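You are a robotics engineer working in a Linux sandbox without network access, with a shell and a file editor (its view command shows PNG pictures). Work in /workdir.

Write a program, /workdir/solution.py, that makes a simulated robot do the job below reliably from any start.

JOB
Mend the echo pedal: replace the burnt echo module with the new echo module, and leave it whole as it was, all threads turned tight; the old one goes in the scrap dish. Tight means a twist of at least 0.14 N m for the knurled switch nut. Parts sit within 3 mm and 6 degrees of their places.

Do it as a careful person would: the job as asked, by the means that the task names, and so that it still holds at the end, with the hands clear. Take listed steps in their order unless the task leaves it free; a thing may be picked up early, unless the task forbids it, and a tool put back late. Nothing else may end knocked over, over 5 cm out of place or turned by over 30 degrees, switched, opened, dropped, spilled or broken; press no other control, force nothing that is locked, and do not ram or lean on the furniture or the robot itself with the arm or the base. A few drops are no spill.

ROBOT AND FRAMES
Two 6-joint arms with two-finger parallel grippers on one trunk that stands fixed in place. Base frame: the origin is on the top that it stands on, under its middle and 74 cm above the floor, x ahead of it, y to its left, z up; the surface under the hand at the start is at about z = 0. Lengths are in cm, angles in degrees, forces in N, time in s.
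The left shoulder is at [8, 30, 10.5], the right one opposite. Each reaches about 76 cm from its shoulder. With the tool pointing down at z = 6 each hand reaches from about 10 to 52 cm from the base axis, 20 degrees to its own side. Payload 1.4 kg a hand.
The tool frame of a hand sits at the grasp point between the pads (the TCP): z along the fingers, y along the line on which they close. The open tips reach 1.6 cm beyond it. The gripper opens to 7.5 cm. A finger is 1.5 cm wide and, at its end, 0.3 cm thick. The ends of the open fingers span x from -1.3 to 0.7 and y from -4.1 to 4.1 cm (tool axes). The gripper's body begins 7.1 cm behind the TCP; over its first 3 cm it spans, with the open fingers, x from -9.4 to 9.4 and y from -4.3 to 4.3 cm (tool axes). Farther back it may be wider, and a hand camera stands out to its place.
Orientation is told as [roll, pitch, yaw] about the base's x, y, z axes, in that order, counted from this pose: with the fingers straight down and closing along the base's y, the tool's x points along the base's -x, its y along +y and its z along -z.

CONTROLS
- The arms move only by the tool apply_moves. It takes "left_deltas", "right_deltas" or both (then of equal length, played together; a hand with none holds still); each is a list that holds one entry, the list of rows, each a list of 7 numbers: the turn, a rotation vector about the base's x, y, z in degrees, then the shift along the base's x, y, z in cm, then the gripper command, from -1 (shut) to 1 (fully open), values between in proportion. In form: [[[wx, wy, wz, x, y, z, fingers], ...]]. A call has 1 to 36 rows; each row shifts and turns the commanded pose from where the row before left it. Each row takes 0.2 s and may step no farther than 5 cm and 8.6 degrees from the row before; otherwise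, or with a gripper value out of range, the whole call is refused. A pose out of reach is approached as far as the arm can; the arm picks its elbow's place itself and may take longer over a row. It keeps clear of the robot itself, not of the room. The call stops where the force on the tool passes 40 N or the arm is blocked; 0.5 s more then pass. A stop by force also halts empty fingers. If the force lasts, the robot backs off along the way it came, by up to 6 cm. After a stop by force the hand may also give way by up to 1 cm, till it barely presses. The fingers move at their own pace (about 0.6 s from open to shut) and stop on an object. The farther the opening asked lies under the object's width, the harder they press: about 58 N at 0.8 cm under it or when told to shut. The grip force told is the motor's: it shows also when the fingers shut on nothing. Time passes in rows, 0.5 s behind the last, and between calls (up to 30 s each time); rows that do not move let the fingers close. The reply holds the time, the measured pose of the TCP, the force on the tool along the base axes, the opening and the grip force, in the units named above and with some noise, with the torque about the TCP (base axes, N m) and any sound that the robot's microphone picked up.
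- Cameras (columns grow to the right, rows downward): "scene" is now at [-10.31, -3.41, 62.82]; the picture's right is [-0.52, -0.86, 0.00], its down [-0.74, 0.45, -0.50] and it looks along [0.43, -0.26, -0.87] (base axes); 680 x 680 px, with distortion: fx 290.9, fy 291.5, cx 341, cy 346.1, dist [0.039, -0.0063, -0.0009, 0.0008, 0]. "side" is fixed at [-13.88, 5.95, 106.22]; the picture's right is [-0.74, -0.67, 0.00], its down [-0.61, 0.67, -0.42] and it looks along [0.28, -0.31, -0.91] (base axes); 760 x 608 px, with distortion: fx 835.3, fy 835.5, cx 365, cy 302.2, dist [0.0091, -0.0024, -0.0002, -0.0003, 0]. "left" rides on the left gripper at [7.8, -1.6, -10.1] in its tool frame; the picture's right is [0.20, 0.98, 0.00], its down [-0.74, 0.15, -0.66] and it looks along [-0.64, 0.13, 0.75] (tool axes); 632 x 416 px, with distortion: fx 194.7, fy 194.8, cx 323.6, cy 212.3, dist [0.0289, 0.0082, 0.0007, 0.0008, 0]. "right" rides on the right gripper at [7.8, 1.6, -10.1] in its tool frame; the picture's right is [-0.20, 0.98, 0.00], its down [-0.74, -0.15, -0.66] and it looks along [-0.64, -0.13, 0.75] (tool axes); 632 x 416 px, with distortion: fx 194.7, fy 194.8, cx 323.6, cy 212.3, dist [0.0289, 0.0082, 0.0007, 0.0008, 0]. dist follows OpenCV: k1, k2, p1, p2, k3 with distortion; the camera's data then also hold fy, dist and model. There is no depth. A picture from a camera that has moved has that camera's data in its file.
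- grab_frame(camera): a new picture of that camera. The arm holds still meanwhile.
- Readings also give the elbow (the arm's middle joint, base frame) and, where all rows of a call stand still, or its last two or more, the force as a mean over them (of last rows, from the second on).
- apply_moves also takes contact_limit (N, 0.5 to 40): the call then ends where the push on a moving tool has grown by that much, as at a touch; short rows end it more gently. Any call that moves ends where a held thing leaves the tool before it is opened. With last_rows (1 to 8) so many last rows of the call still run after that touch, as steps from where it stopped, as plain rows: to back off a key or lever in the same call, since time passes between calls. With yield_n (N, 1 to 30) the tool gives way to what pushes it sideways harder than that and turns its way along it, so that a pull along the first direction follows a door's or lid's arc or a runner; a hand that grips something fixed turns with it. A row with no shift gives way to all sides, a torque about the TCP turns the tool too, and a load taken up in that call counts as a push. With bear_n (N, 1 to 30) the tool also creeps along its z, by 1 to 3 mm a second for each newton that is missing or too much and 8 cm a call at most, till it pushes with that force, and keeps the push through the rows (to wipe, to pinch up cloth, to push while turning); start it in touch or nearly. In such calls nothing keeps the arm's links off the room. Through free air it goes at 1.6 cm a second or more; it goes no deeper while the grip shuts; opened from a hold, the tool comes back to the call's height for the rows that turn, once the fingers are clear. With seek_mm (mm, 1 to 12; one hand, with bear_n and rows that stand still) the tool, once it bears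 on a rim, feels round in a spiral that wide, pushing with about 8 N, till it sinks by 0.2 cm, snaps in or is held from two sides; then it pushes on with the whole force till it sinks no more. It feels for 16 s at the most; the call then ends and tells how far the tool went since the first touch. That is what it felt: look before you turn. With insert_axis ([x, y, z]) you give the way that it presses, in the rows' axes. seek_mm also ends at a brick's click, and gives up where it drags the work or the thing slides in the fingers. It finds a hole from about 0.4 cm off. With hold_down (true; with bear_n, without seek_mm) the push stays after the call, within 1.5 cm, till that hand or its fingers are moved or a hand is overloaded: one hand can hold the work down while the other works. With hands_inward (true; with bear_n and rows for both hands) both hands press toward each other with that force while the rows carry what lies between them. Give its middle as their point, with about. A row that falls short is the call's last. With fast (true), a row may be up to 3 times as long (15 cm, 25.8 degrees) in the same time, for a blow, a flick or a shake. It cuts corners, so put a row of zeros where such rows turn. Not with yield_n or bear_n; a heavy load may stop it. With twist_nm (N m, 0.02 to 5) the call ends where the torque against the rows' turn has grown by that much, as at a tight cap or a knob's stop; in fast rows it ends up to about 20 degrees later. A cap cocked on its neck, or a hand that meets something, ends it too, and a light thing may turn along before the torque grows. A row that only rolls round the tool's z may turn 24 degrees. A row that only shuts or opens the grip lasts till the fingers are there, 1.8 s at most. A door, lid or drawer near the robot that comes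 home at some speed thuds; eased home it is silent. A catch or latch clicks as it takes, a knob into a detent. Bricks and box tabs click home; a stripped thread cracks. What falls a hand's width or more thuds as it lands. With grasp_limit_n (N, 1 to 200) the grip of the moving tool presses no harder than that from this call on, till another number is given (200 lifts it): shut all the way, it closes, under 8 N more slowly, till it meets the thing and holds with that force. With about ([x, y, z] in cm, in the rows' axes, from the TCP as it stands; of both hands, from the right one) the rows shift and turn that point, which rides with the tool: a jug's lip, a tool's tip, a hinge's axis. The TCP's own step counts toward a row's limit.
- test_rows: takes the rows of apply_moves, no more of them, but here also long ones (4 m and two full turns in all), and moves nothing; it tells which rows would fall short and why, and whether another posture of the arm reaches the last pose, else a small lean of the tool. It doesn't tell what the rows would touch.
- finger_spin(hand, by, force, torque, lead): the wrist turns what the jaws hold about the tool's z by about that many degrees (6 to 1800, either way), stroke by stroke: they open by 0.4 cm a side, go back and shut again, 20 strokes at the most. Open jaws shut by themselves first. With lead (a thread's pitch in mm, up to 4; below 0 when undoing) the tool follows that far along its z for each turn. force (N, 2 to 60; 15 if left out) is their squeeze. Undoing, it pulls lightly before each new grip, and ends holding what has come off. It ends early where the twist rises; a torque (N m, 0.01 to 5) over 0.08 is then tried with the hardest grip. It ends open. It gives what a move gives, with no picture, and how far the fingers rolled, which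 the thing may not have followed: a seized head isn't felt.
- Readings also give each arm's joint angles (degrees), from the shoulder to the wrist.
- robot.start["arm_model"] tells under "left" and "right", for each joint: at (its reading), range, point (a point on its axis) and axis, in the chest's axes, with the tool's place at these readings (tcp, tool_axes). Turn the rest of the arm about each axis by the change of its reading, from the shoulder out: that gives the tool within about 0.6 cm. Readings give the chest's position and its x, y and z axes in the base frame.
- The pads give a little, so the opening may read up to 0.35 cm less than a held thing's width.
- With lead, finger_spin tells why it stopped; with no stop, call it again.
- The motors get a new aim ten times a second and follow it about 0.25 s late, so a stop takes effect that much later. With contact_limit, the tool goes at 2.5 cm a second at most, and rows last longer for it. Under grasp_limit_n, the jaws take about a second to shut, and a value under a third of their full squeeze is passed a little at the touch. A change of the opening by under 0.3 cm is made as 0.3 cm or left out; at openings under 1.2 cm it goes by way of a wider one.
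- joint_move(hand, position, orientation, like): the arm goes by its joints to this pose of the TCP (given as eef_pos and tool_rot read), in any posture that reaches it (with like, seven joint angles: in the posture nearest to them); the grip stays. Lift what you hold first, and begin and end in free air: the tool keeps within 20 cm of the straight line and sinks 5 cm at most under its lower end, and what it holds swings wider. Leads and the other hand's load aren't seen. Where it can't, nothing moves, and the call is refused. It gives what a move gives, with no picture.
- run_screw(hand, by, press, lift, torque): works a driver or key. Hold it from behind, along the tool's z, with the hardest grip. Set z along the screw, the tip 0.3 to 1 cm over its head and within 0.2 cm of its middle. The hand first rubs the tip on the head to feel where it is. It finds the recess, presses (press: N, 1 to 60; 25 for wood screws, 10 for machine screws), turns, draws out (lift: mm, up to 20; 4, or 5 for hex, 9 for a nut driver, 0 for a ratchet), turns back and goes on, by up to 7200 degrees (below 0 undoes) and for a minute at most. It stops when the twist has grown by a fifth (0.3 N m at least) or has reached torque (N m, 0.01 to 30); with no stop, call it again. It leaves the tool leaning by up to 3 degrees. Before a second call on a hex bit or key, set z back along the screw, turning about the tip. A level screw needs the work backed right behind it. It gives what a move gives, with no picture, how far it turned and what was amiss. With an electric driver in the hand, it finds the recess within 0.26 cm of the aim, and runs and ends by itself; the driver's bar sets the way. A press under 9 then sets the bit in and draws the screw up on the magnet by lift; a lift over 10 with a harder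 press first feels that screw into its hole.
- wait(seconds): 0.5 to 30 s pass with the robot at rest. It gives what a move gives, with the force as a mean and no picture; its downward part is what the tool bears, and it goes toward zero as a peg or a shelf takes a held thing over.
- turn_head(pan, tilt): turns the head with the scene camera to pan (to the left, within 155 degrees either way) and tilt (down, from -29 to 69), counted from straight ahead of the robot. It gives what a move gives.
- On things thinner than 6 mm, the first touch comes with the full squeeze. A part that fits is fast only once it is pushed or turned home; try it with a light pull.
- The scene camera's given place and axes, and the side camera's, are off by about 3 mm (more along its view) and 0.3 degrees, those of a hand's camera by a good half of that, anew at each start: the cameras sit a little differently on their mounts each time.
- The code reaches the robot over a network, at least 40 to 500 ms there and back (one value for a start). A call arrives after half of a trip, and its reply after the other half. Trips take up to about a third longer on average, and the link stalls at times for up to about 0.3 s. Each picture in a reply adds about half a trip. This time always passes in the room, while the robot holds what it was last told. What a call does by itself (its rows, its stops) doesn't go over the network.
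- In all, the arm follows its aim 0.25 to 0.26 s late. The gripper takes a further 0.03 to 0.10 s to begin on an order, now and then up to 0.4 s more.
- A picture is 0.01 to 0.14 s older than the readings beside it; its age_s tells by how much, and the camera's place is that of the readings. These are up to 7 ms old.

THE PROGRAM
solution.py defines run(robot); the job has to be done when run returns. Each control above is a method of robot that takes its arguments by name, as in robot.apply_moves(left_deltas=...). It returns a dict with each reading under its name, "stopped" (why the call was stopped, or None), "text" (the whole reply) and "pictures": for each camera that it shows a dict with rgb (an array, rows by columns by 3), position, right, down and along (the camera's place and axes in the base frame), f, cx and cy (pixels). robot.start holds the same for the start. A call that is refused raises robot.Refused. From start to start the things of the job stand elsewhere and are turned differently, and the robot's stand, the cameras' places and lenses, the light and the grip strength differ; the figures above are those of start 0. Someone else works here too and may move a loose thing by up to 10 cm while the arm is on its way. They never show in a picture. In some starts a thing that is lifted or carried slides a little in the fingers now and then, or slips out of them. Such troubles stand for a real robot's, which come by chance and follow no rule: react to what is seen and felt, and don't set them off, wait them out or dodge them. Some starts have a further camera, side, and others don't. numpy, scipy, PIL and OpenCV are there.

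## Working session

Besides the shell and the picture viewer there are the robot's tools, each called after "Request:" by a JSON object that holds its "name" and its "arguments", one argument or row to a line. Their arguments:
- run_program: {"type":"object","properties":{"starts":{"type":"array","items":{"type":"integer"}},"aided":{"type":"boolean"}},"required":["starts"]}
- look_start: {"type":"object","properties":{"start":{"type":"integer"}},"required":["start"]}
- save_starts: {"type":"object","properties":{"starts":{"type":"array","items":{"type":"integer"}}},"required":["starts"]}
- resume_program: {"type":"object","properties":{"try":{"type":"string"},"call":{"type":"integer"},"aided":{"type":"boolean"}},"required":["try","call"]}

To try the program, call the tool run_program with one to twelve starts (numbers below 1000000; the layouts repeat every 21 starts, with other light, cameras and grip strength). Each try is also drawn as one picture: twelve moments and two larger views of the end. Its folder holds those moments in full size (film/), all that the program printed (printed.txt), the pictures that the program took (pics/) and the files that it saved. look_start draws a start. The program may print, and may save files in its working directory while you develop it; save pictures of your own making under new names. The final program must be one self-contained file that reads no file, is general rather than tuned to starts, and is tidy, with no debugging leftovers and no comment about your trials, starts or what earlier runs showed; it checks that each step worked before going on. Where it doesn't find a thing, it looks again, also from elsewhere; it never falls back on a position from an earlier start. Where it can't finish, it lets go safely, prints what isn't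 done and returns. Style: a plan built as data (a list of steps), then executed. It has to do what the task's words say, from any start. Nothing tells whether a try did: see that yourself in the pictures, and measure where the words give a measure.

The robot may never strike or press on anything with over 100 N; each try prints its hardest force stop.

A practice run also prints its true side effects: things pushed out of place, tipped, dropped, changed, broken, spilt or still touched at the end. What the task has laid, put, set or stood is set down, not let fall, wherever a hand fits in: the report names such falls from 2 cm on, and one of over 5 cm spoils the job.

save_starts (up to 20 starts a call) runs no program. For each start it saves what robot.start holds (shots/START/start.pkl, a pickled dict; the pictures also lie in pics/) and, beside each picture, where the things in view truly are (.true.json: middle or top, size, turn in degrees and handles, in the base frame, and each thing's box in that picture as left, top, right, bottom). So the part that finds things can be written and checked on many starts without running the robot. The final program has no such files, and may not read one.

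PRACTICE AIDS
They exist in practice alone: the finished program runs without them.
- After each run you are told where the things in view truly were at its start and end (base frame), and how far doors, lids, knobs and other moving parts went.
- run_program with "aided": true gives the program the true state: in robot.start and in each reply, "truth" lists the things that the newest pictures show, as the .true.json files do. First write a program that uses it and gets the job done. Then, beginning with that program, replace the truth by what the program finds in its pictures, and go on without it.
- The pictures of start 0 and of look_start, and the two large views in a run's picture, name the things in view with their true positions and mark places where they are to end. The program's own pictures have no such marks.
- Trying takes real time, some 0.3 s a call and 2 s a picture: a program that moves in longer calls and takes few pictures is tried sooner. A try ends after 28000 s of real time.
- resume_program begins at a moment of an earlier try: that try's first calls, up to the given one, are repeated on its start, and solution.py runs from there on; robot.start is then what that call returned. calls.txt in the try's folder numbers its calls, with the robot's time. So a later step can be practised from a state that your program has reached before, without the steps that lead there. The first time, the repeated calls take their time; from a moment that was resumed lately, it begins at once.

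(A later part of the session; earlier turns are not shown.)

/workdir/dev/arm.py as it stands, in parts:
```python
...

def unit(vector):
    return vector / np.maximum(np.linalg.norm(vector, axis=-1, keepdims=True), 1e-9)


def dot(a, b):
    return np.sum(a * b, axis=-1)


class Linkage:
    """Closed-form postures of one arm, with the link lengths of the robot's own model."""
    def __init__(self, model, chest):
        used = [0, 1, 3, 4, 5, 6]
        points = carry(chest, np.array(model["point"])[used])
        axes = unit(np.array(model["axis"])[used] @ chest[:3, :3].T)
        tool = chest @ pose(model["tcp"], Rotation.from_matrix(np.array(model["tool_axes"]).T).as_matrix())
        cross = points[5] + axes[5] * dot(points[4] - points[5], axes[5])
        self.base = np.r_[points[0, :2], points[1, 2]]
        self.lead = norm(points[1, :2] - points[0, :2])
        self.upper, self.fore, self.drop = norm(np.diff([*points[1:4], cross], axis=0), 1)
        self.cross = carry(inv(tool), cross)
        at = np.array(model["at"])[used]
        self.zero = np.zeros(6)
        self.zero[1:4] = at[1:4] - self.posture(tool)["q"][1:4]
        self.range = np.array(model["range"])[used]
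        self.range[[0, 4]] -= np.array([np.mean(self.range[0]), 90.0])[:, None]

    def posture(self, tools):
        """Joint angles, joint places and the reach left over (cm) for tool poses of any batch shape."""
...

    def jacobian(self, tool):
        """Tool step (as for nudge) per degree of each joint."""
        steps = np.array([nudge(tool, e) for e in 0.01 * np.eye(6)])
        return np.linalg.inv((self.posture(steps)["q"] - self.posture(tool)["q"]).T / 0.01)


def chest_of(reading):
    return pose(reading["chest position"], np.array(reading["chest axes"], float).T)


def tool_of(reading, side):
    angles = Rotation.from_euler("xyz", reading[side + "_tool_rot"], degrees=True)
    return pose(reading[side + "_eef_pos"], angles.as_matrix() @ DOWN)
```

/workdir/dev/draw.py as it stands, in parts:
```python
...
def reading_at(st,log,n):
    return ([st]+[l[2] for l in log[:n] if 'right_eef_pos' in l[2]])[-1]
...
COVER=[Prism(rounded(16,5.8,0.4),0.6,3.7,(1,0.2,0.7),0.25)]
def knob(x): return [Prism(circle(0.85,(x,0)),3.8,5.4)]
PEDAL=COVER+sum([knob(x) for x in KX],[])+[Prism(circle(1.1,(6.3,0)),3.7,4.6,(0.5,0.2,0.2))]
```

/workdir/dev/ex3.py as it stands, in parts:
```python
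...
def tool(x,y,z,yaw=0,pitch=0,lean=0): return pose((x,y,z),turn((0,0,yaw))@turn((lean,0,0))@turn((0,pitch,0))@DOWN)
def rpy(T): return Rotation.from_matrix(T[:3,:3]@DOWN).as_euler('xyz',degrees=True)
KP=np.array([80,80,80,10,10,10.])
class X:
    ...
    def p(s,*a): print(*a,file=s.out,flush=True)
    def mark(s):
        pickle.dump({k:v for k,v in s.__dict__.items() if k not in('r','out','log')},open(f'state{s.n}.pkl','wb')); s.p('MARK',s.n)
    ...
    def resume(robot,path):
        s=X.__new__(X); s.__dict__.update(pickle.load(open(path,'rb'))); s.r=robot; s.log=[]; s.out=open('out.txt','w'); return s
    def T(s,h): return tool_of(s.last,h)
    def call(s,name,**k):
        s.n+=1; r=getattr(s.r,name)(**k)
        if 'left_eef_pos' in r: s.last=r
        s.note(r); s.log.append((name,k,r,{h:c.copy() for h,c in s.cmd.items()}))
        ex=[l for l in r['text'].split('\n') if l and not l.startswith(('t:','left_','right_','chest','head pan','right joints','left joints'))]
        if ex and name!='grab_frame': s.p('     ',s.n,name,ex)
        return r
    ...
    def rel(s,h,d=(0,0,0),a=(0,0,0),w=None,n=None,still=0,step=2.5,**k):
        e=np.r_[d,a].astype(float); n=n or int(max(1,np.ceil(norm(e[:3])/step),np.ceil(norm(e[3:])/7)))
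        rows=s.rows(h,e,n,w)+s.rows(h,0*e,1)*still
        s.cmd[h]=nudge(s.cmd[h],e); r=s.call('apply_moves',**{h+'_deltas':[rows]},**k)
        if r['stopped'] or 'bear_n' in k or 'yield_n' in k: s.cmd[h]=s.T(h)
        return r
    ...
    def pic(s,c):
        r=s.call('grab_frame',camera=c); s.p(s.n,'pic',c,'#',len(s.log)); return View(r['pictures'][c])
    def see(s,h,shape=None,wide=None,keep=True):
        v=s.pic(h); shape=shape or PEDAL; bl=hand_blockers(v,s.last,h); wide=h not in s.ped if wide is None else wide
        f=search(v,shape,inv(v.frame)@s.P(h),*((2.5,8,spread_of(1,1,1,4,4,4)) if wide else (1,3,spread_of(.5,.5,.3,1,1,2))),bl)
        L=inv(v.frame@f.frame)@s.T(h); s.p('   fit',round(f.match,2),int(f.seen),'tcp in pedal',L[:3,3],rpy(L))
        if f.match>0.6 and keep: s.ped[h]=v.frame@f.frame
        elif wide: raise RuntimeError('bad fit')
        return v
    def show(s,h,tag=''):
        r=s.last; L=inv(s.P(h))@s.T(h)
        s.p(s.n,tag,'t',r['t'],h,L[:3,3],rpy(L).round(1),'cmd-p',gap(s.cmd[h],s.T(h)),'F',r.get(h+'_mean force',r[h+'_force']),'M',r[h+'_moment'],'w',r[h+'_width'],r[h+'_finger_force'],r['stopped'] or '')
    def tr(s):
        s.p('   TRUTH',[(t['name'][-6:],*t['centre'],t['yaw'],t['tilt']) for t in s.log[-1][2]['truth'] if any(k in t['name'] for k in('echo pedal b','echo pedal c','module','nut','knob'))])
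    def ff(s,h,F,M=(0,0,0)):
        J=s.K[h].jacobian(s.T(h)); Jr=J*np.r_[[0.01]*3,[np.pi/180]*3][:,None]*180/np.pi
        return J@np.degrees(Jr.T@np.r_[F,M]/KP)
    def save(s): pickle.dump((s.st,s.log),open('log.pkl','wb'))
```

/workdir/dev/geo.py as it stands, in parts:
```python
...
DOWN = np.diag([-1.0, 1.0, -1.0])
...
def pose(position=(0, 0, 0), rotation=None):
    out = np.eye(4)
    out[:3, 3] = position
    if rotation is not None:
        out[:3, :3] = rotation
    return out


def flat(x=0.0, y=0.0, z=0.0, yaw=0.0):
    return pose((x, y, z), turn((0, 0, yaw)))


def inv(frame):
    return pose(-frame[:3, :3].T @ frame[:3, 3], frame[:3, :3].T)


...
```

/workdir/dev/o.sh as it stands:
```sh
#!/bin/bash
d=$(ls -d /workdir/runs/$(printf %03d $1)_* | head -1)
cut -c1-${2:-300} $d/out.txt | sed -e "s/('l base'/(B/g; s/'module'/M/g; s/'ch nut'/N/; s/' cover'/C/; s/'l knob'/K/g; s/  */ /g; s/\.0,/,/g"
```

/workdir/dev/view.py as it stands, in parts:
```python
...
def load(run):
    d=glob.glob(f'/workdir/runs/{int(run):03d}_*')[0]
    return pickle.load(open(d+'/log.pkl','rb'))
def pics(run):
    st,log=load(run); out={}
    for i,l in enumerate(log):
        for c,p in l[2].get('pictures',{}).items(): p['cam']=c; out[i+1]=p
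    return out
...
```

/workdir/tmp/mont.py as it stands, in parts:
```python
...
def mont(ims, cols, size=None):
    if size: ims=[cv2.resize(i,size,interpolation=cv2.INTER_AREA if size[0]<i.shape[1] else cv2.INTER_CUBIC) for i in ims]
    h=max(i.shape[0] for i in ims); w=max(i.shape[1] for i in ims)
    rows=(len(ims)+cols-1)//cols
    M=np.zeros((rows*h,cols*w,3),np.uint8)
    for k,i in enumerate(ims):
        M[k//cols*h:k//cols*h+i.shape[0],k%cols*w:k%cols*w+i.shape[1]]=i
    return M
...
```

View /workdir/tmp/v.png

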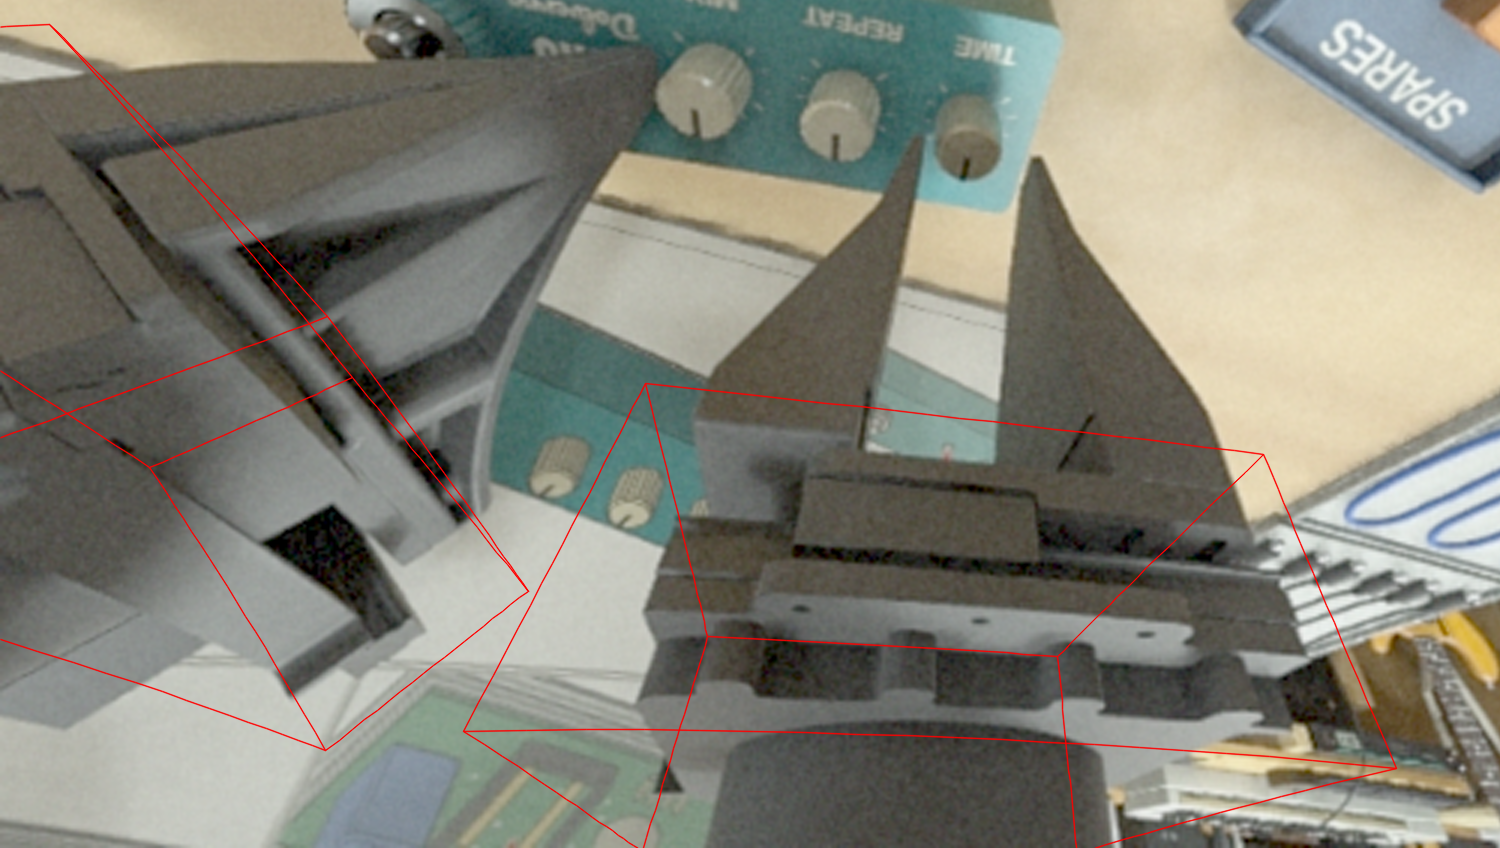

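```bash
cd /workdir; python3 - <<'E'
s=open('dev/arm.py').read()
s=s.replace('''    def jacobian(self, tool):''','''    def beads(self, tools, width):
        """The arm as spheres (x, y, z, radius); the first twelve are the fingers, tips first."""
        joints = self.posture(tools)
        fingers = [(x, sign * (width / 2 + y), z, r) for x, y, z, r in FINGER_BEADS for sign in (1, -1)]
        own = np.array(fingers + BODY_BEADS + [(x, self.camera_y * x / 7.8, z, r) for x, z, r in CAMERA_BEADS])
        places = [own[:, :3] @ np.swapaxes(tools[..., :3, :3], -1, -2) + tools[..., None, :3, 3]]
        radii = list(own[:, 3])
        joints["motor"] = joints["cross"] + 6.3 * joints["ahead"]
        for a, b, count, radius in LINK_BEADS:
            share = np.linspace(0, 1, count, endpoint=False)[:, None]
            places.append(joints[a][..., None, :] * (1 - share) + joints[b][..., None, :] * share)
            radii += [radius] * count
        places = np.concatenate(places, -2)
        return np.concatenate([places, np.broadcast_to(np.array(radii)[:, None], places.shape[:-1] + (1,))], -1)

    def freedom(self, tools):
        """How far (about degrees) the arm is from the nearest end of a joint or of its reach."""
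        joints = self.posture(tools)
        ends = np.minimum(joints["q"] - self.range[:, 0], self.range[:, 1] - joints["q"])
        return np.minimum(ends.min(-1), 6 * joints["spare"] - 3)

    def jacobian(self, tool):''')
s=s.replace('''

def unit(vector):''','''
FINGER_BEADS = [(-0.1, 0.15, 1.15, 0.5), (-0.4, 0.3, -0.3, 0.9), (-1.0, 0.6, -2.3, 1.4), (-0.9, 1.2, -4.7, 1.5),
                (-3.3, 0.6, -4.0, 1.3), (-5.6, 0.6, -5.4, 1.3)]
BODY_BEADS = ([(x, y, -7.6, 1.7) for x in (-7.8, -5.5, -3.2, -1.0) for y in (-2.7, 0, 2.7)]
              + [(-4.4, 0, z, 3.1) for z in (-10.5, -13.5, -16.5)])
CAMERA_BEADS = [(7.8, -10.1, 2.0), (4.8, -11.2, 1.2), (2.0, -12.0, 1.2)]
LINK_BEADS = [("motor", "cross", 2, 3.5), ("wrist", "cross", 2, 4.0), ("elbow", "wrist", 6, 4.2),
              ("shoulder", "elbow", 6, 4.5)]


def unit(vector):''',1)
s=s.replace('''        at = np.array(model["at"])[used]''','''        self.camera_y = -1.6 * np.sign(self.base[1])
        at = np.array(model["at"])[used]''')
s=s.replace('''def chest_of(reading):''','''def bead_gap(a, b):
    """The least gap between two sets of spheres."""
    square = (dot(a[..., :3], a[..., :3])[..., :, None] + dot(b[..., :3], b[..., :3])[..., None, :]
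              - 2 * a[..., :3] @ np.swapaxes(b[..., :3], -1, -2))
    return (np.sqrt(np.maximum(square, 0)) - a[..., :, None, 3] - b[..., None, :, 3]).min((-1, -2))


def chest_of(reading):''')
open('dev/arm.py','w').write(s)
E
cat > dev/chk.py <<'E'
from ex3 import *
S=pickle.load(open('/workdir/runs/009_start8/state39.pkl','rb')); st,log=load(9)
K=S['K']; r=log[9][2]; r=reading_at(st,log,10); Tl=tool_of(r,'left')
Pr=S['ped']['right']
for x in (2,1,0,-1,-2,-3):
    print(x,bead_gap(K['left'].beads(Tl,2.5),K['right'].beads(Pr@tool(x,0,7.6,90,0,30),0)), bead_gap(K['left'].beads(Pr@inv(S['ped']['left'])@Tl,2.5),K['right'].beads(Pr@tool(x,0,7.6,90,0,30),0)))
W=flat(24.3,-7.6,0,-77)
def tl(x,y,z,yaw,p,l):
    n=len(yaw); T=np.tile(np.eye(4),(n,1,1)); T[:,:3,:3]=Rotation.from_euler('yxz',np.c_[p,l,yaw],degrees=True).as_matrix()@DOWN; T[:,0,3]=x;T[:,1,3]=y;T[:,2,3]=z; return T
rng=np.random.default_rng(0); n=60000
import time
for xh in (3.4,4.4):
    t=time.time()
    a=np.c_[rng.uniform(-180,180,n),rng.uniform(-20,15,n),np.zeros(n)]; A=W@tl(0.2,0,5.6,*a.T)
    b=np.c_[rng.uniform(-180,180,n),rng.uniform(-30,25,n),rng.uniform(-30,30,n)]; B=tl(xh,0,3.7,*b.T); B[:,:3,3]-=1.6*B[:,:3,2]; B=W@B
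    ok=(K['left'].freedom(A)>4)&(K['right'].freedom(B)>4)
    g=bead_gap(K['left'].beads(A[ok],2.5).astype('f'),K['right'].beads(B[ok],0).astype('f'))
    for i in np.argsort(-g)[:5]: print(xh,round(float(g[i]),2),a[ok][i],b[ok][i])
    print(ok.sum(),time.time()-t)
E
cd dev; python3 chk.py
```

```text
Traceback (most recent call last):
  File "/workdir/dev/chk.py", line 6, in <module>
    print(x,bead_gap(K['left'].beads(Tl,2.5),K['right'].beads(Pr@tool(x,0,7.6,90,0,30),0)), bead_gap(K['left'].beads(Pr@inv(S['ped']['left'])@Tl,2.5),K['right'].beads(Pr@tool(x,0,7.6,90,0,30),0)))
                     ~~~~~~~~~~~~~~~^^^^^^^^
  File "/workdir/dev/arm.py", line 68, in beads
    own = np.array(fingers + BODY_BEADS + [(x, self.camera_y * x / 7.8, z, r) for x, z, r in CAMERA_BEADS])
                                               ^^^^^^^^^^^^^
AttributeError: 'Linkage' object has no attribute 'camera_y'
```

```bash
cd /workdir/dev; sed -i "s/^K=S\['K'\]/K={h:Linkage(st['arm_model'][h],chest_of(st)) for h in ('left','right')}/" chk.py; python3 chk.py
```

```text
2 3.07831484347445 2.6953791079711156
1 2.097222567569089 1.617081478354116
0 1.1244169462594773 0.549387861726423
-1 0.16668493839994047 -0.5038816784891678
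-2 -0.7595200822541854 -1.5363245460778208
-3 -1.604720929151128 -2.536097643845075
3.4 1.15 [128.52  13.46   0.  ] [-129.18   21.19  -29.43]
3.4 1.11 [ 61.05 -16.43   0.  ] [13.42 23.31 29.83]
3.4 1.11 [-63.44 -11.05   0.  ] [-10.75  22.14 -27.92]
3.4 1.08 [116.78  13.29   0.  ] [111.92 -22.46  29.86]
3.4 1.08 [-66.94 -15.33   0.  ] [-16.65  24.82 -16.81]
20622 0.9372477531433105
4.4 2.09 [124.49  14.18   0.  ] [96.56 -4.3  29.37]
4.4 2.08 [132.99  10.33   0.  ] [-20.84  21.81 -29.21]
4.4 2.05 [-88.12  -7.71   0.  ] [-19.95  21.54 -29.92]
4.4 2.04 [-67.04  -5.87   0.  ] [-12.67  23.15 -25.  ]
4.4 2.01 [-63.18  -5.2    0.  ] [ -2.93  23.11 -26.08]
20742 0.5012362003326416
```

```bash
cd /workdir; python3 - <<'E'
s=open('dev/ex3.py').read()
s=s.replace("def rpy(T)","def tip(x,y,z,yaw=0,pitch=0,lean=0,depth=1.6): return tool(x,y,z,yaw,pitch,lean)@pose((0,0,-depth))\ndef rpy(T)")
s=s.replace("        if ex and name!='grab_frame'","        ex=[l[:110] for l in ex if not l.startswith('stops so far')]\n        if ex and name!='grab_frame'")
s=s.replace("    def save(s)","""    def sync(s,h): s.cmd[h]=s.T(h)
    def press(s,h,F,dz=0.5):
        s.rel(h,(0,0,-dz)); f=s.ff(h,(0,0,-F)); s.rel(h,f[:3],f[3:],n=5,still=2); s.show(h,'press'); return f
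    def relax(s,h,f,up=4):
        s.rel(h,-f[:3],-f[3:],n=4); s.rel(h,(0,0,up))
    def save(s)""")
s=s.replace("s.log=[]; s.out=open('out.txt','w'); return s","s.log=[]; s.out=open('out.txt','w'); s.K={h:Linkage(s.st['arm_model'][h],chest_of(s.st)) for h in s.w}; return s")
s=s.replace("""        s.p('   TRUTH',[(t['name'][-6:],*t['centre'],t['yaw'],t['tilt']) for t in s.log[-1][2]['truth'] if any(k in t['name'] for k in('echo pedal b','echo pedal c','module','nut','knob'))])""",
"""        new={(t['name'][-9:].split()[-1] if 'module' not in t['name'] else t['name'].split()[0],*t['centre'],t['yaw'],t['tilt']) for t in s.log[-1][2]['truth'] if any(k in t['name'] for k in('echo pedal b','echo pedal c','module','nut','knob'))}
        s.p('   TRUTH',sorted(new-s.__dict__.get('old',set()))); s.old=new""")
open('dev/ex3.py','w').write(s)
E
cat > solution.py <<'E'
import sys; sys.path.insert(0,'/workdir/dev')
from ex3 import *
def run(robot):
    e=X.resume(robot,'/workdir/runs/010_start8/state69.pkl'); h='right'; w='left'
    try:
        shape=COVER+knob(0.2)+PEDAL[-1:]
        e.rel(h,(0,0,8)); e.sync(h); e.at(h,tip(4.4,0,7,96.6,-4.3,30),it=1); e.see(h,shape)
        e.at(h,tip(4.4,0,4.1,96.6,-4.3,30),it=2); f=e.press(h,20); e.tr()
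        e.at(w,tip(0.2,0,7.2,124.5,14,0,0.9),it=1,w=2.5); e.see(w,shape)
        e.at(w,tip(0.2,0,4.8,124.5,14,0,0.9),it=2); e.rel(w,w=0,still=1)
        for k in range(7):
            r=e.rel(w,(0,0,0.6),still=2); e.show(w,'pull')
            if 'pop' in r['text']: break
        e.tr(); e.at(w,tip(-1,0,8,124.5,14,0,0.9),it=0); e.pic(w)
        e.at(w,tip(-2,-7.5,8,124.5,14,0,0.9),it=0); e.at(w,tip(-2,-7.5,1.6,124.5,14,0,0.9),it=1)
        e.rel(w,(0,0,-1),n=4); e.show(w,'down'); e.tr()
        e.rel(w,w=2.6); e.rel(w,(0,0,7)); e.tr(); e.relax(h,f); e.mark()
        shape=COVER+PEDAL[-1:]
        e.at(h,tool(6.3,0,9,90),it=1,w=3.2); e.see(h,shape)
        e.at(w,tip(-7,0,8,90,0,-25),it=0,w=0); e.see(w,shape)
        e.at(w,tip(-7.2,0,4.1,90,0,-25),it=2); e.fw=e.press(w,15); e.see(h,shape)
        e.at(h,tool(6.3,0,6.5,90),it=2); e.see(h,shape)
        e.at(h,tool(6.3,0,5.45,90),it=2); e.see(h,shape); e.mark()
        r=e.call('finger_spin',hand=h,by=-180,force=30,torque=1.0,lead=-1.0); e.show(h); e.tr(); e.pic(h); e.pic('side')
    finally: e.save()
E
```

```text
(no output)
```

Request:
{"name": "resume_program", "arguments": {
  "try": "010_start8",
  "call": 69,
  "aided": true
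}}

```text
start 8: the program ran to its end; ended at 210 s after 53 calls; force stops 0; side effects: ep base is still touched; picture: runs/011_start8/film.png
truly, at the start (base frame, cm): echo pedal base middle [24.3, -7.7, 2.7], turned -77.0 degrees; echo pedal cover middle [24.3, -7.6, 2.2], turned -77.0 degrees; new echo module middle [14.2, 10.8, 1.3], turned -95.0 degrees; knurled switch nut middle [25.8, -13.8, 4.1], turned -77.0 degrees; pedal knob middle [22.9, -1.6, 4.6], turned -77.0 degrees; pedal knob middle [23.6, -4.7, 4.6], turned -77.0 degrees; pedal knob middle [24.4, -7.8, 4.6], turned -77.0 degrees; scrap dish top [22.5, -40.2, 0.4], turned -106.0 degrees; patch lead middle [34.7, 33.7, 0.7]; power plug middle [46.7, 31.6, 0.9], turned -90.0 degrees; power plug middle [46.7, 35.6, 0.9], turned -90.0 degrees; power plug middle [46.7, 38.8, 0.9], turned -90.0 degrees; patch lead middle [34.7, 40.9, 0.7]; patch plug middle [24.8, 31.6, 1.1], turned -90.0 degrees; patch lead tray middle [31.2, 40.8, 0.5], turned -90.0 degrees; power plug middle [46.7, 42.8, 0.9], turned -90.0 degrees
truly, at the end (base frame, cm): echo pedal base middle [24.4, -7.4, 2.7], turned -77.0 degrees; echo pedal cover middle [24.5, -7.3, 2.2], turned -77.0 degrees; new echo module middle [14.2, 10.8, 1.3], turned -95.0 degrees; knurled switch nut middle [25.8, -13.6, 4.2], turned 53.0 degrees; pedal knob middle [15.2, -0.8, 0.8], turned -76.0 degrees; pedal knob middle [16.4, -4.4, 0.8], turned -77.0 degrees; pedal knob middle [16.6, -7.5, 0.8], turned -79.0 degrees; scrap dish top [22.5, -40.2, 0.4], turned -106.0 degrees; spares dish middle [14.6, 10.7, 0.7], turned -95.0 degrees; echo pedal leaflet middle [43.1, -11.3, 13.3], turned -87.0 degrees; scrap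 dish middle [22.5, -40.2, 0.7], turned -106.0 degrees; patch plug middle [24.8, 31.6, 1.1], turned -90.0 degrees; patch plug middle [24.8, 35.6, 1.1], turned -90.0 degrees; patch lead middle [34.7, 33.7, 0.7]; patch plug middle [24.8, 38.8, 1.1], turned -90.0 degrees; power plug middle [46.7, 31.6, 0.9], turned -90.0 degrees
```

```bash
cd /workdir; dev/o.sh 11 260
```

```text
72 at t 78.7 right [ 5.33 -0.02 8.37] [29.5 -4.1 94.5] cmd-p [-0.12 0.19 -0.08 0.7 0.66 -0.16] F [-0.1, 1, 0.9] M [-0.03, 0.05, -0.05] w 0.0 42.2 
73 pic right # 4
 fit 0.87 274 tcp in pedal [ 5.42 -0.03 8.26] [30.03 -4.59 96.04]
76 at t 82.5 right [5.11 0.11 5.49] [30. -4.1 94.4] cmd-p [-0.38 -0.04 -0.41 0.13 1.09 -0.25] F [1.4, -0.5, 2.0] M [-0.14, 0, 0.01] w 0.0 41.5 
78 press t 85.8 right [5.2 0.07 5.02] [29.8 -3.6 93.7] cmd-p [-0.24 -2.71 -4.53 -9.74 -0.54 1.53] F [0.22, -0.47, 25.98] M [-0.11, -0.09, 0.07] w 0.0 41.3 
 TRUTH [('base', 24.4, -7.5, 2.7, -78, 0), ('cover', 24.4, -7.4, 2.1, -78, 0), ('knob', 15.2, -0.8, 0.8, -76, 0), ('knob', 16.4, -4.4, 0.8, -77, 0), ('knob', 24.5, -7.6, 4.6, -78, 0), ('new', 14.2, 10.8, 1.3, -95, 0), ('nut', 25.8, -13.6, 4.1, -7
80 at t 88.8 left [-0.02 0.06 8.08] [ 0.2 13.5 124.3] cmd-p [ 0.31 -0.2 -0.08 -0.75 0.4 0.25] F [-1.7, 1.3, 0.0] M [0.05, -0.04, 0.02] w 2.6 0.1 
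81 pic left # 12
 fit 0.76 244 tcp in pedal [ 0.09 -0.06 8.01] [ 0.01 13.98 124.91]
84 at t 92.5 left [0.06 0.16 5.65] [ -0.1 13.8 124.4] cmd-p [ 0.18 -0.05 -0.4 -0.23 0.49 0.13] F [3.1, -6.1, 1.5] M [0.07, 0.01, 0.03] w 2.6 0.0 
86 pull t 95.3 left [-0. 0.16 5.63] [ 0.2 13.8 124.6] cmd-p [ 0.2 -0.11 0.23 -0.42 0.28 0.01] F [-4.18, 4.57, -4.9] M [-0.15, -0.05, 0.0] w 1.56 53.6 
87 pull t 96.7 left [-0.05 0.18 5.62] [ 0.4 13.2 124.5] cmd-p [ 0.19 -0.16 0.84 -1. 0.54 0.17] F [-4.47, 5.04, -7.09] M [-0.19, 0.07, -0.07] w 1.56 54.1 
88 pull t 98.2 left [-0.02 0.21 5.65] [ 1.1 12.8 124.6] cmd-p [ 0.15 -0.14 1.41 -1.75 0.3 0.15] F [-2.93, 2.59, -7.53] M [-0.35, -0.11, 0.03] w 1.56 54.4 
89 pull t 99.6 left [-0.04 0.2 5.7 ] [ 1.1 12.3 124.3] cmd-p [ 0.17 -0.16 1.96 -2.12 0.64 0.45] F [-4.28, 4, -10.71] M [-0.38, -0.04, -0.04] w 1.56 54.1 
 90 apply_moves ['heard: pop']
90 pull t 101.0 left [0.27 0.16 7.44] [ 0.6 12.8 124.3] cmd-p [ 0.16 0.05 0.8 -1.42 0.66 0.42] F [-0.77, -0.7, -3.73] M [0, -0.16, -0.03] w 1.56 54.1 
 TRUTH [('base', 24.4, -7.4, 2.7, -78, 0), ('knob', 24.4, -7.8, 6.4, -77, 1)]
91 at t 102.0 left [-1.1 0.11 8.65] [ 0. 13.3 124.6] cmd-p [ 0.05 0.05 0.22 -0.54 0.45 -0.11] F [5.2, -5.9, 0.8] M [0.08, 0.07, 0.07] w 1.56 53.6 
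92 pic left # 23
93 at t 104.2 left [-2.27 -7.52 8.79] [ 0.3 13.9 124.4] cmd-p [ 0.23 -0.08 0.09 -0.29 -0.17 0.18] F [3.3, -5.1, 0.5] M [0.02, 0.09, -0.09] w 1.56 54.0 
95 at t 106.6 left [-2.16 -7.44 3.04] [ -0.3 14.3 124.3] cmd-p [ 0.35 -0.01 -1.07 0.76 0.04 0.26] F [-2.9, 3.2, 4.1] M [0.07, -0.27, 0.12] w 1.56 54.3 
96 down t 108.2 left [-2.02 -7.57 2.95] [ -0.5 15.2 124.3] cmd-p [ 0.44 0.16 -1.99 1.62 -0.35 0.28] F [-1.1, 2.6, 8.4] M [0.32, -0.28, 0.1] w 1.56 54.4 
 TRUTH [('knob', 16.7, -7.7, 1.7, -77, 3)]
 TRUTH [('knob', 16.6, -7.5, 0.8, -79, 0)]
MARK 100
102 at t 116.6 right [6.36 0.05 8.98] [-0.4 -0.3 90.4] cmd-p [-0.24 0.19 0.03 0.55 0.73 -0.83] F [1.8, 0.8, -0.4] M [0.01, 0.22, 0.0] w 3.2 0.0 
103 pic right # 34
 fit 0.69 218 tcp in pedal [6.16 0.16 8.96] [-0.74 -0.25 89.97]
104 at t 119.3 left [-7.88 -0.03 9.3 ] [-24.3 -0.1 90.3] cmd-p [ 0.07 -0.18 0.16 -0.66 -0.06 -0.26] F [-1.8, 1.4, -2.6] M [0, -0.04, 0.09] w 0.0 41.6 
105 pic left # 36
 fit 0.91 205 tcp in pedal [-7.91 -0.38 8.55] [-23.61 -0.37 91.11]
108 at t 123.2 left [-7.94 -0.07 5.48] [-25. 0.3 90.1] cmd-p [ 0.23 -0.02 -0.16 -0.13 0.32 -0.25] F [3.3, -3.3, 0.8] M [0.04, -0.04, -0.04] w 0.0 41.9 
110 press t 126.4 left [-8.01 -0.22 4.73] [-23.9 1.3 90.1] cmd-p [-1.34 4.57 -5.69 13.63 3.44 0.74] F [-3.07, 5.48, 21.59] M [0.23, -0.1, 0.05] w 0.0 41.3 
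111 pic right # 42
 fit 0.86 219 tcp in pedal [6.25 0.12 8.85] [-0.23 -1.27 90.05]
114 at t 130.0 right [6.36 0.08 6.49] [-0.4 -0.3 90.3] cmd-p [-0.22 0.15 -0.2 0.84 0.81 -0.71] F [0.9, 0.6, 0.2] M [-0.04, 0.03, 0.02] w 3.2 0.0 
115 pic right # 46
 fit 0.89 215 tcp in pedal [ 6.37 -0. 6.46] [-0.33 -0.33 90.47]
118 at t 133.6 right [6.41 0.15 5.52] [-0.4 -0.5 90.4] cmd-p [-0.48 0.19 -0.28 0.79 1.15 -0.91] F [3, 1.7, 3.3] M [0.01, 0, -0.02] w 3.2 0.0 
119 pic right # 50
 fit 0.91 214 tcp in pedal [6.49 0.14 5.51] [-0.43 -0.5 90.29]
MARK 119
 120 finger_spin ['fingers rolled: -133.0', 'strokes: 5']
120 t 209.3 right [ 6.15 -0.06 5.51] [ 0.5 2.1 -116.9] cmd-p [ -0.2 -0.09 -0.28 -1.69 -1.87 -153.63] F [0.28, -0.62, 0.61] M [-0.01, -0.07, 0.01] w 7.47 0.0 
 TRUTH [('base', 24.4, -7.4, 2.7, -77, 0), ('cover', 24.5, -7.3, 2.2, -77, 0), ('nut', 25.8, -13.6, 4.2, 53, 0)]
121 pic right # 52
122 pic side # 53
```

```bash
cd /workdir; python3 - <<'E'
import sys; sys.path.insert(0,'dev')
from ex3 import *
st,log=load(11); print(log[50][2]['text'])
P=pics(11)
def g(n,box,sc): 
    i=P[n]['rgb'][box[1]:box[3],box[0]:box[2],::-1]; return cv2.resize((255*(i/255.)**0.7).astype(np.uint8),None,fx=sc,fy=sc,interpolation=cv2.INTER_CUBIC)
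cv2.imwrite('tmp/v.png',mont([g(23,(220,100,430,260),3),g(50,(220,100,430,260),3),g(52,(220,100,430,260),3),g(53,(60,60,480,380),1.5)],2))
E
```

```text
t: 209.3
left_eef_pos: [22.04, -1.44, 6.17]
left_tool_rot: [-29.8, 1.5, 13.1]
left_force: [-0.4, 0.2, 0.4]
left_mean force: [-0.13, 0.32, -0.04]
left_moment: [-0.01, 0.01, 0.01]
left_width: 0.0
left_finger_force: 41.4
left_joint angles: [49.9, 1.4, 0.0, 125.2, 26.9, 75.8, 66.7]
left_elbow: [7.71, 28.0, 36.91]
right_eef_pos: [25.78, -13.65, 5.42]
right_tool_rot: [1.6, 0.8, 166.8]
right_force: [-1.2, -0.4, 0.5]
right_mean force: [0.28, -0.62, 0.61]
right_moment: [-0.01, -0.07, 0.01]
right_width: 7.47
right_finger_force: 0.0
right_joint angles: [49.2, -5.2, 0.0, 126.0, 60.3, 91.4, -117.5]
right_elbow: [5.7, -30.31, 36.8]
chest position: [-0.0, 0.02, 10.49]
chest axes: [[1.0, 0.0, 0.0], [0.0, 1.0, 0.0], [0.0, 0.0, 1.0]]
head pan, tilt: [-27.5, 64.4]
fingers rolled: -133.0
strokes: 5
```

View /workdir/tmp/v.png

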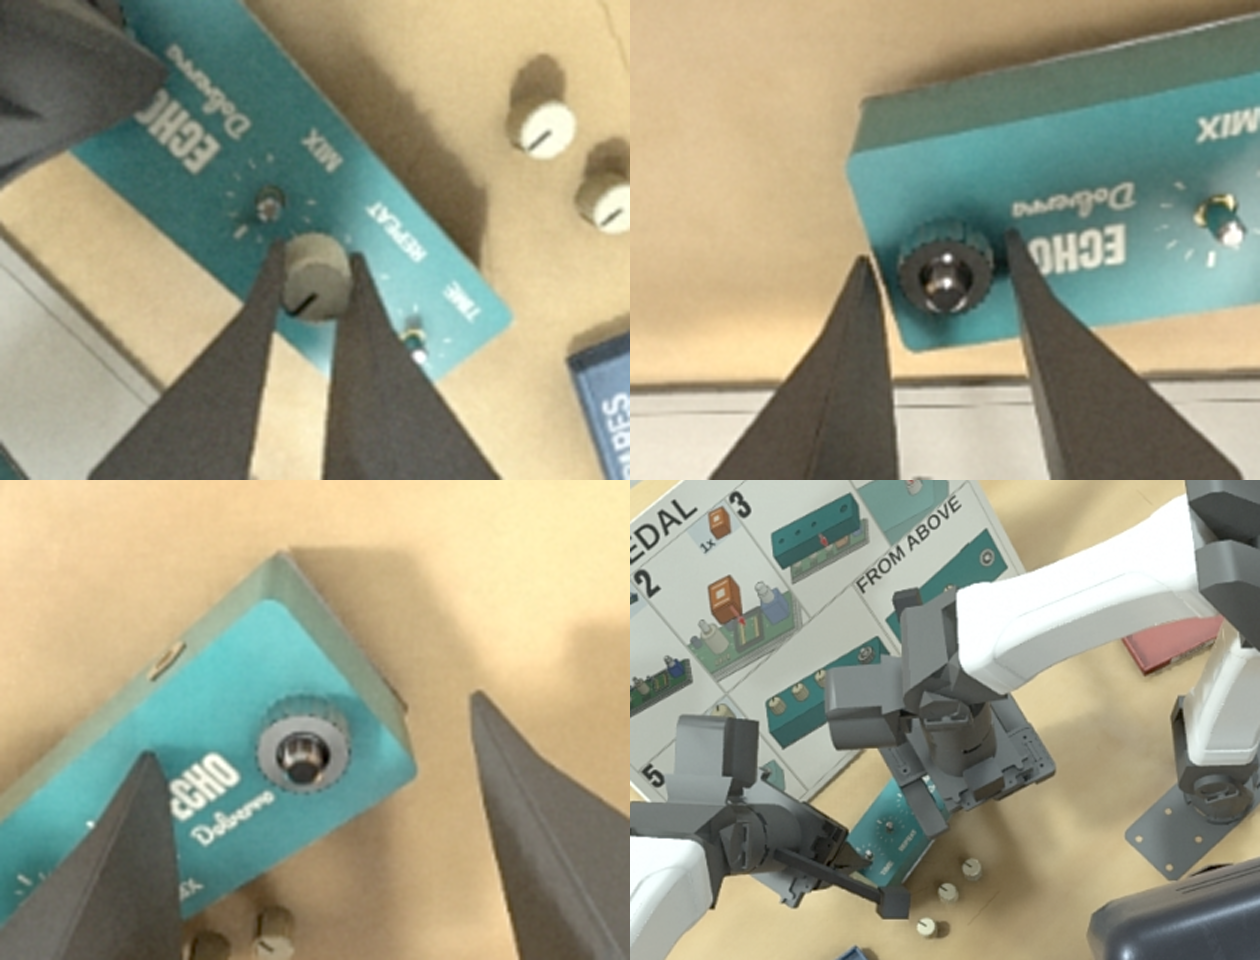

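```bash
cd /workdir; cat > solution.py <<'E'
import sys; sys.path.insert(0,'/workdir/dev')
from ex3 import *
def run(robot):
    e=X.resume(robot,'/workdir/runs/011_start8/state119.pkl'); h='right'; w='left'
    try:
        shape=COVER+PEDAL[-1:]
        e.at(h,tool(6.3,0,5.45,20),it=2,n=6); e.see(h,shape)
        for k in range(8):
            e.rel(h,w=0,still=1); e.show(h,'grip')
            if k==0:
                for j in range(4): e.rel(h,a=(0,0,5),still=2); e.show(h,'turn'); e.tr()
                e.rel(h,(0,0,0.1),a=(0,0,100),n=15); 
            else: e.rel(h,(0,0,0.1),a=(0,0,120),n=15)
            e.show(h,'turned'); e.tr(); z=e.T(h)[2,3]
            e.rel(h,(0,0,0.6),still=1); e.show(h,'lift'); e.tr()
            if e.T(h)[2,3]>z+0.35: break
            e.rel(h,(0,0,-0.6)); e.rel(h,w=3.2); e.rel(h,(0,0,-0.03),a=(0,0,-120),n=15)
        e.pic(h); e.rel(h,(0,0,3)); e.tr(); e.pic(h); e.mark()
    finally: e.save()
E
```

```text
(no output)
```

Request:
{"name": "resume_program", "arguments": {
  "try": "011_start8",
  "call": 119,
  "aided": true
}}

```text
start 8: the program ran to its end; ended at 248 s after 59 calls; force stops 0; side effects: ep cover is still touched; picture: runs/012_start8/film.png
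truly, at the start (base frame, cm): echo pedal base middle [24.3, -7.7, 2.7], turned -77.0 degrees; echo pedal cover middle [24.3, -7.6, 2.2], turned -77.0 degrees; new echo module middle [14.2, 10.8, 1.3], turned -95.0 degrees; knurled switch nut middle [25.8, -13.8, 4.1], turned -77.0 degrees; pedal knob middle [22.9, -1.6, 4.6], turned -77.0 degrees; pedal knob middle [23.6, -4.7, 4.6], turned -77.0 degrees; pedal knob middle [24.4, -7.8, 4.6], turned -77.0 degrees; scrap dish top [22.5, -40.2, 0.4], turned -106.0 degrees; patch lead middle [34.7, 33.7, 0.7]; power plug middle [46.7, 31.6, 0.9], turned -90.0 degrees; power plug middle [46.7, 35.6, 0.9], turned -90.0 degrees; power plug middle [46.7, 38.8, 0.9], turned -90.0 degrees; patch lead middle [34.7, 40.9, 0.7]; patch plug middle [24.8, 31.6, 1.1], turned -90.0 degrees; patch lead tray middle [31.2, 40.8, 0.5], turned -90.0 degrees; power plug middle [46.7, 42.8, 0.9], turned -90.0 degrees
truly, at the end (base frame, cm): echo pedal base middle [24.5, -7.6, 2.7], turned -78.0 degrees; echo pedal cover middle [24.5, -7.7, 2.2], turned -78.0 degrees; new echo module middle [14.2, 10.8, 1.3], turned -95.0 degrees; knurled switch nut middle [25.8, -13.8, 4.3], turned -86.0 degrees; pedal knob middle [15.2, -0.8, 0.8], turned -76.0 degrees; pedal knob middle [16.4, -4.4, 0.8], turned -77.0 degrees; pedal knob middle [16.6, -7.5, 0.8], turned -79.0 degrees; scrap dish top [22.5, -40.2, 0.4], turned -106.0 degrees; spares dish middle [14.6, 10.7, 0.7], turned -95.0 degrees; echo pedal leaflet middle [43.1, -11.3, 13.3], turned -87.0 degrees; scrap dish middle [22.5, -40.2, 0.7], turned -106.0 degrees; patch plug middle [24.8, 31.6, 1.1], turned -90.0 degrees; patch plug middle [24.8, 35.6, 1.1], turned -90.0 degrees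; patch lead middle [34.7, 33.7, 0.7]; patch plug middle [24.8, 38.8, 1.1], turned -90.0 degrees; patch lead tray middle [31.2, 40.8, 0.5], turned -90.0 degrees
```

```bash
cd /workdir; dev/o.sh 12 200
```

```text
122 at t 138.4 right [6.42 0.03 5.47] [-0.5 -0.2 20. ] cmd-p [-0.32 0.31 0.01 1.02 -0.78 -0.64] F [1.8, 0.6, 0.2] M [-0.03, -0.03, 0.02] w 3.2 0.2 
123 pic right # 4
 fit 0.95 106 tcp in pedal [6.65 0.11 5.62] [-0.53 -0.57 19.88]
124 grip t 140.4 right [6.67 0.11 5.64] [-0.4 -0.7 19.9] cmd-p [-0.33 0.33 -0.01 1.05 -0.64 -0.64] F [2.35, 0.8, 0.46] M [0.1, 0.1, 0.02] w 1.93 53.8 
125 turn t 141.8 right [6.68 0.11 5.63] [ 0. -0.8 23.4] cmd-p [-0.33 0.34 -0. 0.79 -0.16 0.86] F [-0.56, -0.99, 0.39] M [0.07, 0, -0.11] w 1.91 53.7 
 TRUTH [('nut', 25.8, -13.6, 4.1, -76, 0)]
126 turn t 143.2 right [6.67 0.11 5.65] [-0.1 -1. 28.7] cmd-p [-0.33 0.33 -0.02 0.94 -0.1 0.56] F [-3.06, -2.69, -0.26] M [0.2, -0.07, -0.1] w 1.91 53.9 
 TRUTH [('base', 24.4, -7.5, 2.7, -78, 0), ('nut', 25.8, -13.6, 4.2, -71, 0)]
127 turn t 144.6 right [6.67 0.13 5.66] [-0. -1.1 33.6] cmd-p [-0.35 0.33 -0.03 0.8 0.12 0.66] F [-1.98, -1.92, 0.04] M [0.03, 0.11, -0.06] w 1.91 54.2 
 TRUTH [('nut', 25.8, -13.6, 4.2, -66, 0)]
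128 turn t 146.1 right [6.67 0.15 5.66] [-0.2 -1.3 38.7] cmd-p [-0.37 0.32 -0.03 0.93 0.21 0.56] F [-1.97, -2.08, -0.01] M [0.21, -0.15, -0.13] w 1.91 54.2 
 TRUTH [('cover', 24.4, -7.4, 2.2, -78, 0), ('nut', 25.8, -13.6, 4.2, -61, 0)]
129 turned t 149.9 right [6.38 0.33 5.79] [ -2.5 -1.7 139.2] cmd-p [-0.48 0. -0.06 -0.77 0.74 0.07] F [3, 0.4, 0.3] M [0.24, 0.29, -0.09] w 1.93 54.6 
 TRUTH [('cover', 24.4, -7.5, 2.2, -78, 0), ('nut', 25.7, -13.6, 4.2, 39, 0)]
130 lift t 151.1 right [6.44 0.25 5.85] [ -2.5 -1.5 139.1] cmd-p [-0.42 0.07 0.48 -0.59 0.65 0.16] F [1.4, -0.6, -1.7] M [0.13, 0.07, -0.06] w 1.93 53.6 
 TRUTH []
134 grip t 158.6 right [6.52 0.01 5.78] [-0.2 -0.7 20.1] cmd-p [-0.2 0.21 -0.08 0.94 -0.47 -0.84] F [2.04, 1.78, 0.46] M [-0.14, 0.14, -0.01] w 2.07 54.2 
135 turned t 162.4 right [6.56 0.15 5.96] [ -2.6 -0.9 139.3] cmd-p [-0.35 0.21 -0.16 -0.02 0.47 -0.04] F [1.7, -0.5, -0.2] M [0.08, 0.21, -0.11] w 2.07 53.6 
 TRUTH [('cover', 24.4, -7.6, 2.2, -78, 0), ('nut', 25.7, -13.6, 4.2, 160, 0)]
136 lift t 163.6 right [6.59 0.09 6.01] [ -2.6 -0.8 139.3] cmd-p [-0.3 0.26 0.39 0.07 0.42 -0.04] F [0.9, -1.4, -3.9] M [0.08, 0.09, -0.05] w 2.07 54.5 
 TRUTH []
140 grip t 171.0 right [ 6.5 -0. 6. ] [-0.4 -0.6 20.1] cmd-p [-0.19 0.19 -0.23 0.97 -0.69 -0.84] F [0.56, -0.01, -0.12] M [-0.03, 0.12, 0.07] w 2.07 54.2 
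141 turned t 174.8 right [6.57 0.16 6.15] [ -2.9 -1. 139.4] cmd-p [-0.37 0.22 -0.28 0.03 0.78 -0.14] F [7, 3.5, 0.9] M [0.17, 0.31, -0.1] w 2.05 54.2 
 TRUTH [('cover', 24.5, -7.6, 2.2, -78, 0), ('nut', 25.8, -13.7, 4.2, -85, 0)]
142 lift t 176.1 right [6.6 0.08 6.19] [ -2.8 -0.8 139.3] cmd-p [-0.3 0.27 0.28 0.16 0.6 -0.04] F [0.6, 0.2, -5.1] M [0.02, 0, -0.11] w 2.05 53.8 
 TRUTH [('nut', 25.8, -13.7, 4.3, -85, 0)]
146 grip t 183.6 right [ 6.47 -0.03 6.09] [-0.5 -0.8 19.9] cmd-p [-0.16 0.17 -0.26 1.19 -0.67 -0.64] F [0.32, 0.3, -0.01] M [-0.05, 0.01, 0.03] w 1.96 53.8 
147 turned t 187.5 right [6.71 0.06 6.24] [ -2.7 -0.8 139.4] cmd-p [-0.31 0.38 -0.3 0.12 0.51 -0.14] F [-3.8, -4.2, -1.1] M [-0.03, -0.03, -0.07] w 1.93 53.8 
 TRUTH [('nut', 25.8, -13.7, 4.3, 39, 0)]
148 lift t 188.7 right [6.74 0.01 6.29] [ -2.7 -0.7 139.4] cmd-p [-0.27 0.42 0.25 0.21 0.47 -0.14] F [-1.1, -2.6, -2.2] M [0.08, 0.03, -0.03] w 1.93 53.9 
 TRUTH []
152 grip t 196.6 right [ 6.5 -0.02 6.24] [-0.5 -0.9 20. ] cmd-p [-0.18 0.19 -0.34 1.27 -0.61 -0.74] F [0.71, -0.09, -0.11] M [0.02, 0.05, 0.03] w 2.05 54.3 
153 turned t 200.4 right [6.63 0.13 6.43] [ -2.7 -0.4 139.2] cmd-p [-0.36 0.28 -0.42 0.48 0.33 0.06] F [2.1, -1.2, 0.8] M [0.17, 0.15, -0.06] w 2.05 54.1 
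 TRUTH [('nut', 25.8, -13.7, 4.3, 159, 0)]
154 lift t 201.7 right [6.69 0.06 6.49] [ -2.6 -0.3 139.1] cmd-p [-0.31 0.36 0.12 0.52 0.2 0.16] F [0.9, -1.6, -1.7] M [0.09, 0.01, -0.05] w 2.05 53.8 
 TRUTH []
158 grip t 209.2 right [ 6.53 -0. 6.41] [-0.1 -0.7 20. ] cmd-p [-0.21 0.22 -0.43 0.89 -0.39 -0.74] F [1.34, 0.77, 0.31] M [-0.04, 0, 0.03] w 1.93 54.5 
159 turned t 213.1 right [6.67 0.07 6.64] [ -3.1 -0.4 139.1] cmd-p [-0.32 0.34 -0.56 0.66 0.69 0.16] F [-0.5, -2.1, 0.3] M [-0.01, 0.01, -0.1] w 1.93 53.7 
 TRUTH [('base', 24.5, -7.6, 2.7, -78, 0), ('nut', 25.8, -13.7, 4.3, -96, 0)]
160 lift t 214.3 right [6.73 0.03 6.66] [ -3.1 -0.3 139.1] cmd-p [-0.29 0.4 0.02 0.75 0.64 0.15] F [-0.7, -2.5, -1.6] M [0.03, -0.06, -0.07] w 1.93 54.1 
 TRUTH []
164 grip t 221.8 right [ 6.47 -0.03 6.72] [-0.2 -0.7 19.9] cmd-p [-0.18 0.16 -0.68 0.94 -0.47 -0.64] F [2.1, 1.08, 0.89] M [0.1, 0.07, 0.01] w 0.81 54.2 
165 turned t 225.6 right [6.81 0.03 6.87] [ -3.2 -0.1 138.5] cmd-p [-0.32 0.48 -0.72 0.97 0.64 0.75] F [2.8, 1.3, 1.8] M [-0.04, -0.03, -0.16] w 0.81 54.3 
 TRUTH [('cover', 24.5, -7.7, 2.2, -78, 0), ('nut', 25.8, -13.7, 4.3, -86, 0)]
166 lift t 226.8 right [ 6.84 -0.01 6.89] [ -3.1 -0. 138.5] cmd-p [-0.29 0.52 -0.14 1.02 0.5 0.75] F [0.4, -0.6, -3.4] M [0.06, 0, -0.17] w 0.81 54.2 
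 TRUTH []
170 grip t 234.4 right [ 6.52 -0.02 6.66] [ 0.1 -0.8 19.9] cmd-p [-0.2 0.21 -0.55 0.86 -0.17 -0.64] F [1.58, 1.98, 0.94] M [-0.12, 0.05, 0.03] w 0.78 54.3 
171 turned t 238.2 right [6.78 0.07 6.84] [ -3. -0.7 138.4] cmd-p [-0.35 0.44 -0.62 0.4 0.82 0.86] F [-1.4, -2.3, -0.3] M [-0.03, -0.08, -0.11] w 0.81 53.8 
 TRUTH [('nut', 25.8, -13.8, 4.3, -86, 0)]
172 lift t 239.4 right [6.82 0.01 6.87] [ -2.9 -0.6 138.4] cmd-p [-0.3 0.49 -0.05 0.44 0.69 0.86] F [-0.8, -1.6, -3.0] M [0.06, 0, -0.1] w 0.81 53.9 
 TRUTH [('nut', 25.8, -13.8, 4.4, -86, 0)]
176 pic right # 57
 TRUTH [('nut', 25.8, -13.8, 4.3, -86, 0)]
178 pic right # 59
MARK 178
```

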